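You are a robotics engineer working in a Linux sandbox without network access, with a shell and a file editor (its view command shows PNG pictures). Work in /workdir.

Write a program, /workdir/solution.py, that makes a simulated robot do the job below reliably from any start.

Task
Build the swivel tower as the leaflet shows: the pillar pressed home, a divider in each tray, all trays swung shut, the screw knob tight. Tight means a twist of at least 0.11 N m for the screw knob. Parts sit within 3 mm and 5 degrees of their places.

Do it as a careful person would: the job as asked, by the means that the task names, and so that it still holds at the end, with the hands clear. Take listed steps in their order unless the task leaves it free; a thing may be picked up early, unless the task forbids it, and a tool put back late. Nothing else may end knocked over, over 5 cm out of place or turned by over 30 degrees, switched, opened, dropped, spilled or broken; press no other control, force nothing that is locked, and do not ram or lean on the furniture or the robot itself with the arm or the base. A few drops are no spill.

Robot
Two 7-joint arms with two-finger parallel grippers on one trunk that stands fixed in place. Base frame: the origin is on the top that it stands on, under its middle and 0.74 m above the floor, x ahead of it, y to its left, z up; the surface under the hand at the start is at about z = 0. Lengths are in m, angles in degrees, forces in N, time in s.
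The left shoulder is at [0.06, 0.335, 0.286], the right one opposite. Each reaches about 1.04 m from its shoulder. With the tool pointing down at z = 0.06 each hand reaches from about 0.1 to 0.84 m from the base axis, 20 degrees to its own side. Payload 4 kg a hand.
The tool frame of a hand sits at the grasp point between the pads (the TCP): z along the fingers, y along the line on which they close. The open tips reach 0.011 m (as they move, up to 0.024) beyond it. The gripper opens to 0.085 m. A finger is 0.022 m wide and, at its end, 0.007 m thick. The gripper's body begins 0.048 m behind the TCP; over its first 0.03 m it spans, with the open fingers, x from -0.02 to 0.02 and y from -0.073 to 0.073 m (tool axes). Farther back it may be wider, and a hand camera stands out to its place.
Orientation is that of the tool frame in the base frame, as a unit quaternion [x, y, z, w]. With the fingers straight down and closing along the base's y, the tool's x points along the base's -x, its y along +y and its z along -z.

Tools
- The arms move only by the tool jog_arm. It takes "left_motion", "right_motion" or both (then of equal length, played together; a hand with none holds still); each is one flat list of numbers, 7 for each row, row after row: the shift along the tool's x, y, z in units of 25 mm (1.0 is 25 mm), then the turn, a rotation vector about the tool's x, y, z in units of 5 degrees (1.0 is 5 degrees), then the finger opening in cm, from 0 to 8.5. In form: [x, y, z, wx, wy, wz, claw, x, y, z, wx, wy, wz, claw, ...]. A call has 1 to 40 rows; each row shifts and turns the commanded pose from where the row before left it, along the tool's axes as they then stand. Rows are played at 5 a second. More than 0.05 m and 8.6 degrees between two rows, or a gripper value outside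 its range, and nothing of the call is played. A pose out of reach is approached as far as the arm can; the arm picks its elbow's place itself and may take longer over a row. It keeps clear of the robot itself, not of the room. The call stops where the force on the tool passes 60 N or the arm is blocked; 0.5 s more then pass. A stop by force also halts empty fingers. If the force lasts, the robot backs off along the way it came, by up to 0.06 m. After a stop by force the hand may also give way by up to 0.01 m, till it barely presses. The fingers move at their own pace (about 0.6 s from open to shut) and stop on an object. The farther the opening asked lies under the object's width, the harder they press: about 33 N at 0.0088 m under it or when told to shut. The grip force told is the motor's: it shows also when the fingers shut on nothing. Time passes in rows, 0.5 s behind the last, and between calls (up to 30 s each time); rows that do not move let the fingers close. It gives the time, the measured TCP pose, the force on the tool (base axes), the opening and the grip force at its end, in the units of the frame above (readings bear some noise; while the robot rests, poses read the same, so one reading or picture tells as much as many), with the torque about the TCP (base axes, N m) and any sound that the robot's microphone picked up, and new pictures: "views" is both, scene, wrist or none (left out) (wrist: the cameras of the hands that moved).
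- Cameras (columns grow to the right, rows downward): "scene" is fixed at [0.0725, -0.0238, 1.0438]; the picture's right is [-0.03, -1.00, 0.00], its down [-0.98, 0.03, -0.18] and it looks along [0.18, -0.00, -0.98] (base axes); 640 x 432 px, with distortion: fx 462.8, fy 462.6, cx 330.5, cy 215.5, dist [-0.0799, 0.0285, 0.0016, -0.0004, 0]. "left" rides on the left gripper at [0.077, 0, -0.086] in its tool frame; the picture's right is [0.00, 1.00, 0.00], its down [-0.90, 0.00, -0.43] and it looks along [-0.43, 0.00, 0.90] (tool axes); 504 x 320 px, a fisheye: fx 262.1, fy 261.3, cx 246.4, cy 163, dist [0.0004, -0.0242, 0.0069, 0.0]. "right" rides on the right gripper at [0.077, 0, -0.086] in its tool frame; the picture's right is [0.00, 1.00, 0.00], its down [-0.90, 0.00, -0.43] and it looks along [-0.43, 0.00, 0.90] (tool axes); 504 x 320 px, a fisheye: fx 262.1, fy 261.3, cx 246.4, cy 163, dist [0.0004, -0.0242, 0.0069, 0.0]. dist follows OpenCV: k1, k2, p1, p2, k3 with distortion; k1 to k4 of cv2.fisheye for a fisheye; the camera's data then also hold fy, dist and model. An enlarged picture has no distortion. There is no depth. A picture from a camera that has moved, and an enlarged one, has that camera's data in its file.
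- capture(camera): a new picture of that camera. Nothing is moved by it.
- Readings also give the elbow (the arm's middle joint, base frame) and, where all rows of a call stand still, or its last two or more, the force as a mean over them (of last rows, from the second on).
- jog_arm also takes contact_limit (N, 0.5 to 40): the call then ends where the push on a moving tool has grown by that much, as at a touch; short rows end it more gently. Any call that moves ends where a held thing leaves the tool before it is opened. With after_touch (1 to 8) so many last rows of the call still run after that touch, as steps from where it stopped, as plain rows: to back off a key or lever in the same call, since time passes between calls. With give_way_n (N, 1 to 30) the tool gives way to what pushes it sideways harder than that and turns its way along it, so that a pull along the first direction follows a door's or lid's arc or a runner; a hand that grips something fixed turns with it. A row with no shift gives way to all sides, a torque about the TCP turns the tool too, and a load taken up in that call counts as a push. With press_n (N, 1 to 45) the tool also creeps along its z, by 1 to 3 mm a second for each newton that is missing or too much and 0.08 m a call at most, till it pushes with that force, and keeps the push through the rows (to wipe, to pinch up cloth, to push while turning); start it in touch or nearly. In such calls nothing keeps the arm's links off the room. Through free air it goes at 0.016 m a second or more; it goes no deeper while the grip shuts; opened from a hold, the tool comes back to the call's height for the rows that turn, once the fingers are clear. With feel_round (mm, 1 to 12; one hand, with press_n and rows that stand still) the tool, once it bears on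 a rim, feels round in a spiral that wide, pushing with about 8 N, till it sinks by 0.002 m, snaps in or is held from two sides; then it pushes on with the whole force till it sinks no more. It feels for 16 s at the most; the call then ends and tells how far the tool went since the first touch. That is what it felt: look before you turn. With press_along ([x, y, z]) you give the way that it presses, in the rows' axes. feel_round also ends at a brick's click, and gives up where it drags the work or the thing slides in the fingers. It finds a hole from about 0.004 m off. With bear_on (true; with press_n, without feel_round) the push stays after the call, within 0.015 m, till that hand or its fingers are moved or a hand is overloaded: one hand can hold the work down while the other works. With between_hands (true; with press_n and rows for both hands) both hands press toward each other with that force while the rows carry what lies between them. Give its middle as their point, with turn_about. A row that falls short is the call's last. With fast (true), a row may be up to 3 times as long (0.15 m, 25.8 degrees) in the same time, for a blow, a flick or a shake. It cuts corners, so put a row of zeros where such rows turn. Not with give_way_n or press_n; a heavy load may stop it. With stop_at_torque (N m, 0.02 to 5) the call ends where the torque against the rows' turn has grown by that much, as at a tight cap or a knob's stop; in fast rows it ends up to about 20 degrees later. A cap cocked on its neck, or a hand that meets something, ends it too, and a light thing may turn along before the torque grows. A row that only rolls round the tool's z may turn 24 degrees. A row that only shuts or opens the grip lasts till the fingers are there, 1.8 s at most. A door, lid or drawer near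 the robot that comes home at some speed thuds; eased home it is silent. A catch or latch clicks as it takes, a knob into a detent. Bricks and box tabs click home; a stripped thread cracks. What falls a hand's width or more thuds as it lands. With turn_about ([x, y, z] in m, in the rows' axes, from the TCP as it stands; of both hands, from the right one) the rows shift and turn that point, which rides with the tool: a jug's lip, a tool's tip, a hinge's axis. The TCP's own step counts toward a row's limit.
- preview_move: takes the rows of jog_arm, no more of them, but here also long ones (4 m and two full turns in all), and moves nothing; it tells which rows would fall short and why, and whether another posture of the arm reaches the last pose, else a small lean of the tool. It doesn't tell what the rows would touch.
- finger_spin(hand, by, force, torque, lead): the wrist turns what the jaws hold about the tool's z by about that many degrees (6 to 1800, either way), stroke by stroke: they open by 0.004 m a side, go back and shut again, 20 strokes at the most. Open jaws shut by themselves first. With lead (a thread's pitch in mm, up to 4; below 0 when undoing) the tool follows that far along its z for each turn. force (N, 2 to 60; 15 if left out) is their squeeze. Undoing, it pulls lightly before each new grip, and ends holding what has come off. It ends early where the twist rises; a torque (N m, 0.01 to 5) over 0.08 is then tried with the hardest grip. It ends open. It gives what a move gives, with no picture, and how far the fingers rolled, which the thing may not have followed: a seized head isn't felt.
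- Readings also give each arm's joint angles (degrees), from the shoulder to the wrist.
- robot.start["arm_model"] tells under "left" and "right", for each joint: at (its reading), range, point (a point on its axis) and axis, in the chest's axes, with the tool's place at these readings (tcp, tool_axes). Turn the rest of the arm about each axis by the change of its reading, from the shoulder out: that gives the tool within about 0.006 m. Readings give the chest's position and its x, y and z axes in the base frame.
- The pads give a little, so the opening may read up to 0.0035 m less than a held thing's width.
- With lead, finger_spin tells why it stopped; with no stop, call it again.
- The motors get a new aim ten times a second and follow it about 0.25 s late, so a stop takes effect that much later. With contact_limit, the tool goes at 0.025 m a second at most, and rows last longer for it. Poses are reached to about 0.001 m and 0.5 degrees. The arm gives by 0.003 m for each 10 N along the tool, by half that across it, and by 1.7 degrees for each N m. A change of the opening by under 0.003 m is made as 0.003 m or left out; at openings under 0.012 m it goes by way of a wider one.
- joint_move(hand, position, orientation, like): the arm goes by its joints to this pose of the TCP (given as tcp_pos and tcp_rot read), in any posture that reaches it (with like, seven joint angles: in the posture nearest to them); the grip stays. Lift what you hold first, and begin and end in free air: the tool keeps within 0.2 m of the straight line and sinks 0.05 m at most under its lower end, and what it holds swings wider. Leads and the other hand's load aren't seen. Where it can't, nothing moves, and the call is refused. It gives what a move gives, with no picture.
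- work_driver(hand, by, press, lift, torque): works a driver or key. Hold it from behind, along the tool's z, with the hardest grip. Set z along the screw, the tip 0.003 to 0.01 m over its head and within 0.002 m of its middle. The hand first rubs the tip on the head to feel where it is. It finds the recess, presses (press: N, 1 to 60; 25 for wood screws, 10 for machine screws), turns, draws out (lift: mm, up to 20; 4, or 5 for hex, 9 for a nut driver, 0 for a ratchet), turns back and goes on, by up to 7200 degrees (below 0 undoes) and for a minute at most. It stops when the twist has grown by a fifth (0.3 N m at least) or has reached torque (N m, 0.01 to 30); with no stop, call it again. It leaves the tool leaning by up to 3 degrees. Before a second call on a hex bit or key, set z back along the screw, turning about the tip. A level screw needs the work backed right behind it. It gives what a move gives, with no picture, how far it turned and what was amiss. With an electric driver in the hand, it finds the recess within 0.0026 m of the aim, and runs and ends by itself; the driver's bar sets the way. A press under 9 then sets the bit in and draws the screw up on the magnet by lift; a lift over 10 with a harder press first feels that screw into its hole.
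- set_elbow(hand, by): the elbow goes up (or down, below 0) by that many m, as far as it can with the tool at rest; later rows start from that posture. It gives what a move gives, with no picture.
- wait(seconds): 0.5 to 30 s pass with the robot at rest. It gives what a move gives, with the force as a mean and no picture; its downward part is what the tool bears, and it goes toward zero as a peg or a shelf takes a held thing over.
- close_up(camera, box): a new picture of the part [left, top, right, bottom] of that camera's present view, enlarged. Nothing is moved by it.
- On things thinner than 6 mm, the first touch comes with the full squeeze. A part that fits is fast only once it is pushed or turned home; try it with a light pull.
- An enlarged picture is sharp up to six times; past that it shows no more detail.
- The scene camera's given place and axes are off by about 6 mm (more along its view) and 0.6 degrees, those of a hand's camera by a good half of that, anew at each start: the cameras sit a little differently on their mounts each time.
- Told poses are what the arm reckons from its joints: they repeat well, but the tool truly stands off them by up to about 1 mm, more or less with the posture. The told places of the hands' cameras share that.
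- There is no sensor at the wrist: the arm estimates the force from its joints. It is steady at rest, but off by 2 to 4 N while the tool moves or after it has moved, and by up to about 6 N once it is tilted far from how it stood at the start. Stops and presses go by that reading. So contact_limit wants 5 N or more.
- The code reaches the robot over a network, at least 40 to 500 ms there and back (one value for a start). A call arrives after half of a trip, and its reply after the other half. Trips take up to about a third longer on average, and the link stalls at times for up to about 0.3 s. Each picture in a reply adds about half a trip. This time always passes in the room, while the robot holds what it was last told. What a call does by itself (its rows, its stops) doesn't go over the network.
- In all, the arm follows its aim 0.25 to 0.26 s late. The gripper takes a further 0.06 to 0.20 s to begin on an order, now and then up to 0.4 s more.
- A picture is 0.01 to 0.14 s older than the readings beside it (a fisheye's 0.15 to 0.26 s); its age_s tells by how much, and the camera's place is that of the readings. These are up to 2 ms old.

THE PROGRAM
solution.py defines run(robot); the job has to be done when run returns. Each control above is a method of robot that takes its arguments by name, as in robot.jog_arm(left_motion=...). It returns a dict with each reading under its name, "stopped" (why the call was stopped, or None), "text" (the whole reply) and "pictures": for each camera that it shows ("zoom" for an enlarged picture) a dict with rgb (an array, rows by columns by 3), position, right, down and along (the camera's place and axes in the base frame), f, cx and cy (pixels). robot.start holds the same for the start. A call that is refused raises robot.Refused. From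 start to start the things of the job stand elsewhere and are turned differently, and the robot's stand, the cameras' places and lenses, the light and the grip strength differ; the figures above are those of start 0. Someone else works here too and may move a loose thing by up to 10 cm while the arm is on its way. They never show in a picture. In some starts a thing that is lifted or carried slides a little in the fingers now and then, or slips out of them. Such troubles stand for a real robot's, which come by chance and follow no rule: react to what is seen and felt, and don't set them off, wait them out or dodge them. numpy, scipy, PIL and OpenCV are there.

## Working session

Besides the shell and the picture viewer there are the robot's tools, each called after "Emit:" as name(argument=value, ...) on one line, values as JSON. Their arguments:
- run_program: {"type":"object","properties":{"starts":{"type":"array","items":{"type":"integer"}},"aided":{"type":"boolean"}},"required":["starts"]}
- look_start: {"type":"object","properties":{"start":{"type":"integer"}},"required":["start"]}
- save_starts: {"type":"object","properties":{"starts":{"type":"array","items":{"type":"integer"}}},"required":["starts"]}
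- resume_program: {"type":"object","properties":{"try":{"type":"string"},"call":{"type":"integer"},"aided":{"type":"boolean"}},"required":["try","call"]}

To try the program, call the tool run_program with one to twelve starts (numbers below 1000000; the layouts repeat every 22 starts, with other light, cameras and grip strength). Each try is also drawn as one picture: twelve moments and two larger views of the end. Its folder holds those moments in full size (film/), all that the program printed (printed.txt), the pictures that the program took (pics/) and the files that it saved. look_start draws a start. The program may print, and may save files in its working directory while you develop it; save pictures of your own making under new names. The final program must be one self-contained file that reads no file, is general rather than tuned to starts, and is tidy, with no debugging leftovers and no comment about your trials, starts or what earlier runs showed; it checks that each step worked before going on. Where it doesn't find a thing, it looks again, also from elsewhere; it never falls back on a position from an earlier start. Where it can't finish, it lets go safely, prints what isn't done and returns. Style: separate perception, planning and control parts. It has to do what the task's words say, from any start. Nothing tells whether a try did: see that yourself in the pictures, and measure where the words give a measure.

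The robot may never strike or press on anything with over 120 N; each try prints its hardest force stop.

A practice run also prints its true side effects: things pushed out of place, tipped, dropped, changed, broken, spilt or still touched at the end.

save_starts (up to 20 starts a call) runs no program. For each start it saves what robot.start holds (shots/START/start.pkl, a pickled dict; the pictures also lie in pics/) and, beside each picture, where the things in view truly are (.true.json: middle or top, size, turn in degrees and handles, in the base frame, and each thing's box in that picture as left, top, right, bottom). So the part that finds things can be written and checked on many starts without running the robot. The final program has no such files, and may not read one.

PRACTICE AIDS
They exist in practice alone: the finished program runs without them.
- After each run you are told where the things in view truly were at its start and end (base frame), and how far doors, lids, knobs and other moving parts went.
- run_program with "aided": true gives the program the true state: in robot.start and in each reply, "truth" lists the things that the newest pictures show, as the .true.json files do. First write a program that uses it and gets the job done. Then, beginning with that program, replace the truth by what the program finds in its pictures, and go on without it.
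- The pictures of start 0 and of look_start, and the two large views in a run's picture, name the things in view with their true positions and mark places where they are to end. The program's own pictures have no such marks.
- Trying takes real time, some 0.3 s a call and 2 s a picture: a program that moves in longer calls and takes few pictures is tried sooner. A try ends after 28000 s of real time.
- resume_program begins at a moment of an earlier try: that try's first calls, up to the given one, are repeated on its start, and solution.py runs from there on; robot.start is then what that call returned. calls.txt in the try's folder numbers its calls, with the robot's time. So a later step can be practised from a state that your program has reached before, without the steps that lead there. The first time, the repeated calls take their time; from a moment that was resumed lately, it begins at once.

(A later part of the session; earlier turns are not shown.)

```bash
cd /workdir; wc -l src/*; cat src/00_head* src/10_geometry* src/20_shapes*
```

```text
    21 src/00_head.py
   157 src/10_geometry.py
   256 src/20_shapes.py
   702 src/30_perception.py
   533 src/40_planning.py
   172 src/50_control.py
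   560 src/60_job.py
  2401 total
"""Builds the swivel tower: pillar, five trays with a divider each, lid and screw knob.

The file has five parts: geometry, the shapes of the parts and of the hand, perception
(outlines fitted to pictures), planning (grips and arm routes), control (the robot's calls),
and then the job that ties them together.  Lengths are in metres and angles in degrees.
"""
import colorsys
import functools
import itertools
from dataclasses import dataclass, field

import cv2
import numpy as np
from scipy.spatial.distance import cdist
from scipy.spatial.transform import Rotation

MM = 0.001


class Trouble(Exception):
    """A step did not work; the message says how."""


# ======================================================================================
# Geometry
# ======================================================================================

inv = np.linalg.inv
norm = np.linalg.norm


def shift(x=0.0, y=0.0, z=0.0):
    pose = np.eye(4)
    pose[:3, 3] = x, y, z
    return pose


def turn(vector):
    """The pose of a rotation vector given in radians."""
    pose = np.eye(4)
    pose[:3, :3] = cv2.Rodrigues(np.array(vector, float))[0]
    return pose


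def turn_x(angle):
    return turn([np.radians(angle), 0, 0])


def turn_y(angle):
    return turn([0, np.radians(angle), 0])


def turn_z(angle):
    return turn([0, 0, np.radians(angle)])


def rotation_vector(pose):
    return Rotation.from_matrix(pose[:3, :3]).as_rotvec()


def nudge(step):
    """The pose of a small step: three shifts and a rotation vector."""
    return shift(*step[:3]) @ turn(step[3:])


def step_between(start, end):
    change = inv(start) @ end
    return np.r_[change[:3, 3], rotation_vector(change)]


def place(pose, points):
    return np.asarray(points, float) @ pose[:3, :3].T + pose[:3, 3]


def yaw_of(pose):
    return np.degrees(np.arctan2(pose[1, 0], pose[0, 0]))


def tilt_of(pose):
    return np.degrees(np.arccos(np.clip(pose[2, 2], -1, 1)))


def wrap(angle):
    return (angle + 180) % 360 - 180


def apart(a, b):
    """The level distance between two poses."""
    return norm(a[:2, 3] - b[:2, 3])


def levelled(pose, height=0.0):
    """The pose without its tilt, at a given height."""
    return shift(*pose[:2, 3], height) @ turn_z(yaw_of(pose))


def unit(vectors):
    return vectors / (norm(vectors, axis=-1, keepdims=True) + 1e-12)


DOWN = turn_y(180)


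@dataclass
class Solid:
    """A box, or a cylinder or tube along its own z, round the origin of `pose`."""
    pose: np.ndarray
    half: np.ndarray
    round: bool = False
    bore: float = 0.0

    def moved(self, pose):
        return Solid(pose @ self.pose, self.half, self.round, self.bore)

    def local(self, points):
        return (points - self.pose[:3, 3]) @ self.pose[:3, :3]

    def distance(self, points):
        """Signed distances of points from the surface."""
        p = self.local(points)
        out = abs(p) - self.half
        if self.round:
            radius = np.hypot(p[..., 0], p[..., 1])
            aside = np.maximum(radius - self.half[0], self.bore - radius if self.bore else -1)
            out = np.stack([aside, out[..., 2]], -1)
        return norm(np.maximum(out, 0), axis=-1) + np.minimum(out.max(-1), 0)

    def hides(self, eye, points, depth=1.5 * MM):
        """Whether the sight line to each point runs through more than `depth` of the solid."""
        start = self.local(eye)
        ray = self.local(points) - start + 1e-12
        low, high = (-self.half - start) / ray, (self.half - start) / ray
        enter = np.maximum(np.minimum(low, high).max(-1), 0)
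        leave = np.minimum(np.maximum(low, high).min(-1), 1)

        def within(radius):
            a, b = (ray[..., :2] ** 2).sum(-1), ray[..., :2] @ start[:2]
            root = np.sqrt(np.maximum(b * b - a * (start[:2] @ start[:2] - radius ** 2), 0))
            return np.clip((root - b) / a, enter, leave) - np.clip((-root - b) / a, enter, leave)

        share = within(self.half[0]) if self.round else leave - enter
        if self.bore:
            share -= within(self.bore)
        return share * norm(ray, axis=-1) > depth

    def surface(self, spacing):
        """Points spread over the surface."""
        ticks = [np.linspace(-1, 1, int(np.ceil(2 * h / spacing)) + 1) for h in self.half]
        grid = np.stack(np.meshgrid(*ticks), -1).reshape(-1, 3)
        grid = grid[abs(grid).max(1) == 1]
        if self.round:
            grid[:, :2] = unit(grid[:, :2]) * abs(grid[:, :2]).max(1, keepdims=True)
        return place(self.pose, grid * self.half)


def box(x, y, z):
    """A box from its three spans in millimetres."""
    spans = np.array([x, y, z], float) * MM
    return Solid(shift(*spans.mean(1)), abs(spans[:, 1] - spans[:, 0]) / 2)


def cylinder(radius, z, at=(0, 0), bore=0):
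    """An upright cylinder or tube, in millimetres."""
    half = np.array([radius, radius, abs(z[1] - z[0]) / 2]) * MM
    return Solid(shift(at[0] * MM, at[1] * MM, np.mean(z) * MM), half, True, bore * MM)


def bar(start, end, width, thickness):
    """A box between two (y, z) points that is `width` wide along x, in millimetres."""
    start, end = np.array(start, float), np.array(end, float)
    angle = np.degrees(np.arctan2(*(end - start)[::-1]))
    half = np.array([width, norm(end - start), thickness]) / 2 * MM
    return Solid(shift(0, *(start + end) / 2 * MM) @ turn_x(angle), half)


def clearance(points, solids):
    """The least distance between points and solids."""
    return min((solid.distance(points).min() for solid in solids), default=1.0)


# ======================================================================================
# Shapes of the parts and of the hand (in millimetres)
#
# Foot, trays, dividers and lid share one frame: the origin is under the middle of a tray,
# y points to the rod and -x to the pillar.
# ======================================================================================

ROD_AT, PEG_AT = (0, 52), (-49.5, 0)
ROD, PEG = shift(0, ROD_AT[1] * MM), shift(PEG_AT[0] * MM)
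FOOT_TOP, TRAY_HEIGHT, TRAY_FLOOR = 15 * MM, 24 * MM, 3 * MM
ROD_SHOULDER, STUD_TOP, PEG_TOP = 140 * MM, 152 * MM, 29 * MM
STAND_TOP, SLOT_FLOOR, SLOT_PITCH = 4 * MM, 8 * MM, 26 * MM
LID_SEAT, THREAD_START, THREAD_END, THREAD_PITCH = 135.5 * MM, 149.3 * MM, 143.3 * MM, MM
TRAY_HUES = {"blue tray": 220, "green tray": 135, "yellow tray": 47, "orange tray": 23,
             "red tray": 1}


def swung(angle, height=0.0):
    """The pose in the tower of a tray that is swung open by an angle."""
    return shift(z=height) @ ROD @ turn_z(angle) @ inv(ROD)


def arc(radius, z, at=(0, 0), span=(0, 360), white=0, spacing=4):
    """Edge samples (point, direction, white) along a level circle.

    `white` is 1 where the inner side is the whiter one, -1 for the outer side, 0 if unknown.
    """
    length = np.radians(span[1] - span[0])
    count = max(int(np.ceil(length * radius / spacing)), int(np.ceil(length * 2.5)))
    angle = np.radians(span[0]) + (np.arange(count) + 0.5) * length / count
    c, s, one = np.cos(angle), np.sin(angle), np.ones(count)
    points = np.stack([at[0] + radius * c, at[1] + radius * s, z * one], 1) * MM
    return np.c_[points, -s, c, 0 * one, white * one]


def line(start, end, white=0, spacing=4):
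    """Edge samples along a line; `white` is 1 where its left side is the whiter one."""
    start, end = np.array(start, float), np.array(end, float)
    count = int(np.ceil(norm(end - start) / spacing))
    points = start + ((np.arange(count) + 0.5) / count)[:, None] * (end - start)
    return np.c_[points * MM, np.tile(np.r_[unit(end - start), white], (count, 1))]


def polygon(corners, spacing=4):
    return np.vstack([line(*ends, spacing=spacing) for ends in zip(corners, corners[1:])])


def rectangle(width, length, z, at=(0, 0), corner=0, white=0):
    """Edge samples round a level rectangle with rounded corners."""
    x, y = width / 2 - corner, length / 2 - corner
    centres = np.array([(x, y), (-x, y), (-x, -y), (x, -y)]) + at
    edges = []
    for k, out in enumerate(np.array([(0, 1), (-1, 0), (0, -1), (1, 0)]) * corner):
        edges.append(line([*centres[k] + out, z], [*centres[(k + 1) % 4] + out, z], white))
        if corner:
            edges.append(arc(corner, z, centres[k], (90 * k, 90 * k + 90), white))
    return np.vstack(edges)


@dataclass
class Post:
    """A bare upright cylinder, which shows as two lines."""
    radius: float
    span: tuple
    at: tuple = (0, 0)
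    spacing: float = 4

    def samples(self, eye):
        toward = eye[:2] / MM - self.at
        lean = np.arccos(self.radius / max(norm(toward), self.radius))
        angles = np.arctan2(toward[1], toward[0]) + np.array([lean, -lean])
        sides = np.array(self.at) + self.radius * np.c_[np.cos(angles), np.sin(angles)]
        return np.vstack([line([*side, self.span[0]], [*side, self.span[1]], 0, self.spacing)
                          for side in sides])


@dataclass
class Cap:
    """A short upright cylinder with rounded edges, which shows as one closed curve."""
    radius: float
    span: tuple
    rounding: float

    def samples(self, eye):
        ring = arc(self.radius - self.rounding, np.mean(self.span), spacing=1.5)
        points, out = ring[:, :3], unit(ring[:, :3] * [1, 1, 0])
        sight = unit(eye - points)
        normal = unit(out * sight[:, 2:] - np.outer((out * sight).sum(1), [0, 0, 1]))
        rise = np.sign(normal[:, 2]) * (np.ptp(self.span) / 2 - self.rounding)
        points = points + (np.outer(rise, [0, 0, 1]) + normal * self.rounding) * MM
        return np.c_[points, np.cross(sight, normal), ring[:, 6]]


@dataclass(eq=False)
class Shape:
    """What a part looks like and the room that it takes."""
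    edges: list                                  # sharp edges, as arrays of samples
    solids: list
    curved: list = field(default_factory=list)   # posts, caps and pieces

    def samples(self, eye):
        """All edge samples as seen from `eye`, a point in the shape's frame."""
        return np.vstack([*self.edges, *(surface.samples(eye) for surface in self.curved)])

    def marks(self):
        """The shape less its first outline, the round middle that matches at any turn."""
        return Shape(self.edges[1:], self.solids, self.curved)

    def skin(self):
        """A few points that span the shape."""
        return np.vstack([solid.surface(0.025) for solid in self.solids])

    def middle(self):
        skin = self.skin()
        return shift(*(skin.min(0) + skin.max(0)) / 2)

    def extended(self, edges=(), curved=()):
        return Shape([*self.edges, *edges], self.solids, [*self.curved, *curved])


@dataclass
class Piece:
    """The outline of a shape that sits at a pose within another shape."""
    shape: Shape
    pose: np.ndarray

    def samples(self, eye):
        samples = self.shape.samples(place(inv(self.pose), eye))
        return np.c_[place(self.pose, samples[:, :3]), samples[:, 3:6] @ self.pose[:3, :3].T,
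                     samples[:, 6]]


FOOT_MIDDLE = (-6.5, 8.5)
FOOT_OUTLINE = rectangle(124, 126, 15, FOOT_MIDDLE, corner=14.5)
FOOT = Shape(
    [FOOT_OUTLINE, arc(2, 152, ROD_AT, spacing=1.5), arc(3.2, 29, PEG_AT, spacing=2)],
    [box((-68.5, 55.5), (-54.5, 71.5), (0, 15)), cylinder(5, (15, 140), ROD_AT),
     cylinder(3, (140, 151), ROD_AT), cylinder(4, (15, 28), PEG_AT)],
    [Post(5, (18, 137), ROD_AT), Post(3, (142, 150), ROD_AT), Post(4.3, (16, 26), PEG_AT)])

TRAY_RIM = np.vstack([arc(41, 24, span=(105, 435), white=1), arc(37.8, 24, white=-1)])
TRAY_SLEEVE = np.vstack([arc(9.55, 24, ROD_AT, (-50, 230), white=1, spacing=2),
                         arc(5.4, 24, ROD_AT, white=-1, spacing=2)])
HANDLE = Piece(Shape([arc(4.6, 43, spacing=1.5), arc(4.6, 46.7, spacing=1.5)], [],
                     [Post(4.6, (43.3, 46.4), spacing=0.8)]), shift(z=12 * MM) @ turn_x(90))
RIM = Shape([TRAY_RIM], [])
TRAY = Shape([TRAY_RIM, TRAY_SLEEVE],
             [cylinder(41, (0, 24), bore=37.7), cylinder(41, (0, 3)),
              cylinder(9.5, (0, 24), ROD_AT), cylinder(4.5, (41, 48.5)).moved(HANDLE.pose)],
             [HANDLE])


def flute(x):
    """How far the wave of corrugated card lies from the middle of a divider's top edge."""
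    return -1.2 * np.sin(2 * np.pi * (x + 1.0) / 7.77)


DIVIDER = Shape([rectangle(74, 3, 20)], [box((-37, 37), (-1.5, 1.5), (0, 20))])

SLOT_LINES = np.vstack([line((-37, y, 28), (37, y, 28)) for y in range(-52, 53, 26)])
RACK = Shape([rectangle(90, 128, 14)], [box((-45, 45), (-64, 64), (0, 14))])

STAND_OUTLINE = rectangle(40, 40, 4)
STAND = Shape([STAND_OUTLINE], [box((-20, 20), (-20, 20), (0, 4)), cylinder(4, (4, 18))])

PILLAR = Shape(
    [arc(8, 120.5, spacing=2), arc(2.6, 129, spacing=2), arc(8, 0.3, spacing=1.5)],
    [cylinder(8, (0, 120.5)), cylinder(4, (120.5, 128))],
    [Post(8, (2, 119)), Post(4, (121, 126))])


def lid_ears(z):
    return [arc(12.5, z, ROD_AT, (-5, 185), spacing=2), arc(5.4, z, ROD_AT, spacing=2),
            arc(11, z, PEG_AT, (85, 275), spacing=2), arc(4.6, z, PEG_AT, spacing=2)]


LID_DISC = np.vstack([arc(42, 7, span=(112, 157)), arc(42, 7, span=(203, 428))])
LID = Shape([LID_DISC, *lid_ears(7), arc(8.6, 24)],
            [cylinder(42, (0, 7)), cylinder(12.5, (3, 7), ROD_AT), cylinder(11, (3, 7), PEG_AT),
             cylinder(8.5, (7, 24))])

KNOB = Shape([], [cylinder(13, (10, 19)), cylinder(9, (0, 21))], [Cap(14, (6.5, 21), 3)])


@dataclass
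class Looks:
    """How a part looks from any side."""
    shape: Shape
    patches: np.ndarray    # samples just under the surfaces that have the part's colour
    spin: float            # the least turn about its z that leaves it the same
    voids: tuple = ()      # samples of where its straight edges must have ended


def card_outline(corners, spacing):
    """Edge samples along some (x, z) corners on both faces of a divider."""
    return [polygon([(x, y, z) for x, z in corners], spacing) for y in (1.5, -1.5)]


CARD = ((37, 20), (-37, 20), (-37, 2), (-35, 0), (35, 0), (37, 2), (37, 20))
CUT_CORNERS = Shape([edge for end in (1, -1)
                     for edge in card_outline(((35.4 * end, 0.4), (36.6 * end, 1.6)), 0.3)],
                    DIVIDER.solids)
LOOKS = {
    PILLAR: Looks(PILLAR.extended([arc(4, 120.5, spacing=2)]),
                  np.vstack([arc(7.7, z) for z in range(20, 101, 20)]), 0),
    TRAY: Looks(TRAY.extended([arc(41, 0, span=(105, 435)), arc(5.4, 0, ROD_AT, spacing=2),
                               arc(9.5, 0, ROD_AT, (-50, 230), spacing=2)],
                              [Post(41, (0, 24)), Post(9.5, (0, 24), ROD_AT)]),
                np.vstack([arc(18, 2.7, spacing=1), arc(40.7, 12)]), 360),
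    DIVIDER: Looks(Shape(card_outline(CARD, 3), DIVIDER.solids),
                   np.vstack([line((-30, y, 10), (30, y, 10)) for y in (1.1, -1.1)]), 180,
                   [line((42 * end, 0, z), (54 * end, 0, z)) for end in (1, -1) for z in (0, 20)]),
    LID: Looks(LID.extended([arc(42, 0), *lid_ears(3)], [Post(8.5, (8, 23))]),
               np.vstack([arc(26, 6.8), arc(26, 0.2)]), 360),
    KNOB: Looks(KNOB.extended([arc(9, 0, spacing=2)], [Post(9, (0, 6), spacing=2)]),
                np.vstack([arc(12.8, 14), arc(11, 18.8), arc(11, 10.2)]), 0)}


def finger_reach(gap):
    """How far the finger tips stand beyond the TCP at an opening."""
    return (np.sqrt(57.15 ** 2 - (gap / MM / 2 - 5.5) ** 2) - 33.2) * MM


def pad_outline(gap):
    """The edges of both pads that the hand's camera sees, in the tool frame."""
    tip, edges = finger_reach(gap) / MM - 0.4, []
    for inner, outer in np.outer((1, -1), gap / MM / 2 + np.array([0, 8.3])):
        corners = [(-10.1, inner, tip - 35.1), (-10.1, inner, tip), (9.3, inner, tip),
                   (9.3, outer, tip), (9.3, outer, tip - 35.1), (9.3, inner, tip - 35.1)]
        edges.append(polygon(corners, 1.5))
    return Shape(edges, [])


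def finger_solids(gap):
    """The parts of both fingers that go down round a thing, in the tool frame."""
    inner, tip = gap / MM / 2, finger_reach(gap) / MM
    return [box((-11, 11), (side * inner, side * (inner + thickness)), span)
            for side in (1, -1)
            for thickness, span in ((6.5, (tip - 7, tip)), (12.5, (tip - 44, tip - 7)))]


def hand_solids(gap):
    """The gripper behind its fingers, with the camera and the wrist, in the tool frame."""
    inner, tip = gap / MM / 2, finger_reach(gap) / MM
    knuckle = 57 + 10 * gap / 0.085
    solids = [box((-30, 30), (-42, 42), (-105, -68)), cylinder(40, (-290, -105)),
              box((-57, -31), (-17, 17), (-125, -87)), box((62, 100), (-14, 14), (-120, -93)),
              box((30, 82), (-48, 48), (-176, -140))]
    for side in (1, -1):
        joint = (side * (inner + 8), tip - 44)
        solids += [bar(joint, (side * 13, -78), 39, 12),
                   bar((side * (inner + 14), tip - 40), (side * knuckle, -62), 27, 14),
                   bar((side * (knuckle + 4), -58), (side * 32, -92), 27, 16)]
    return solids
```

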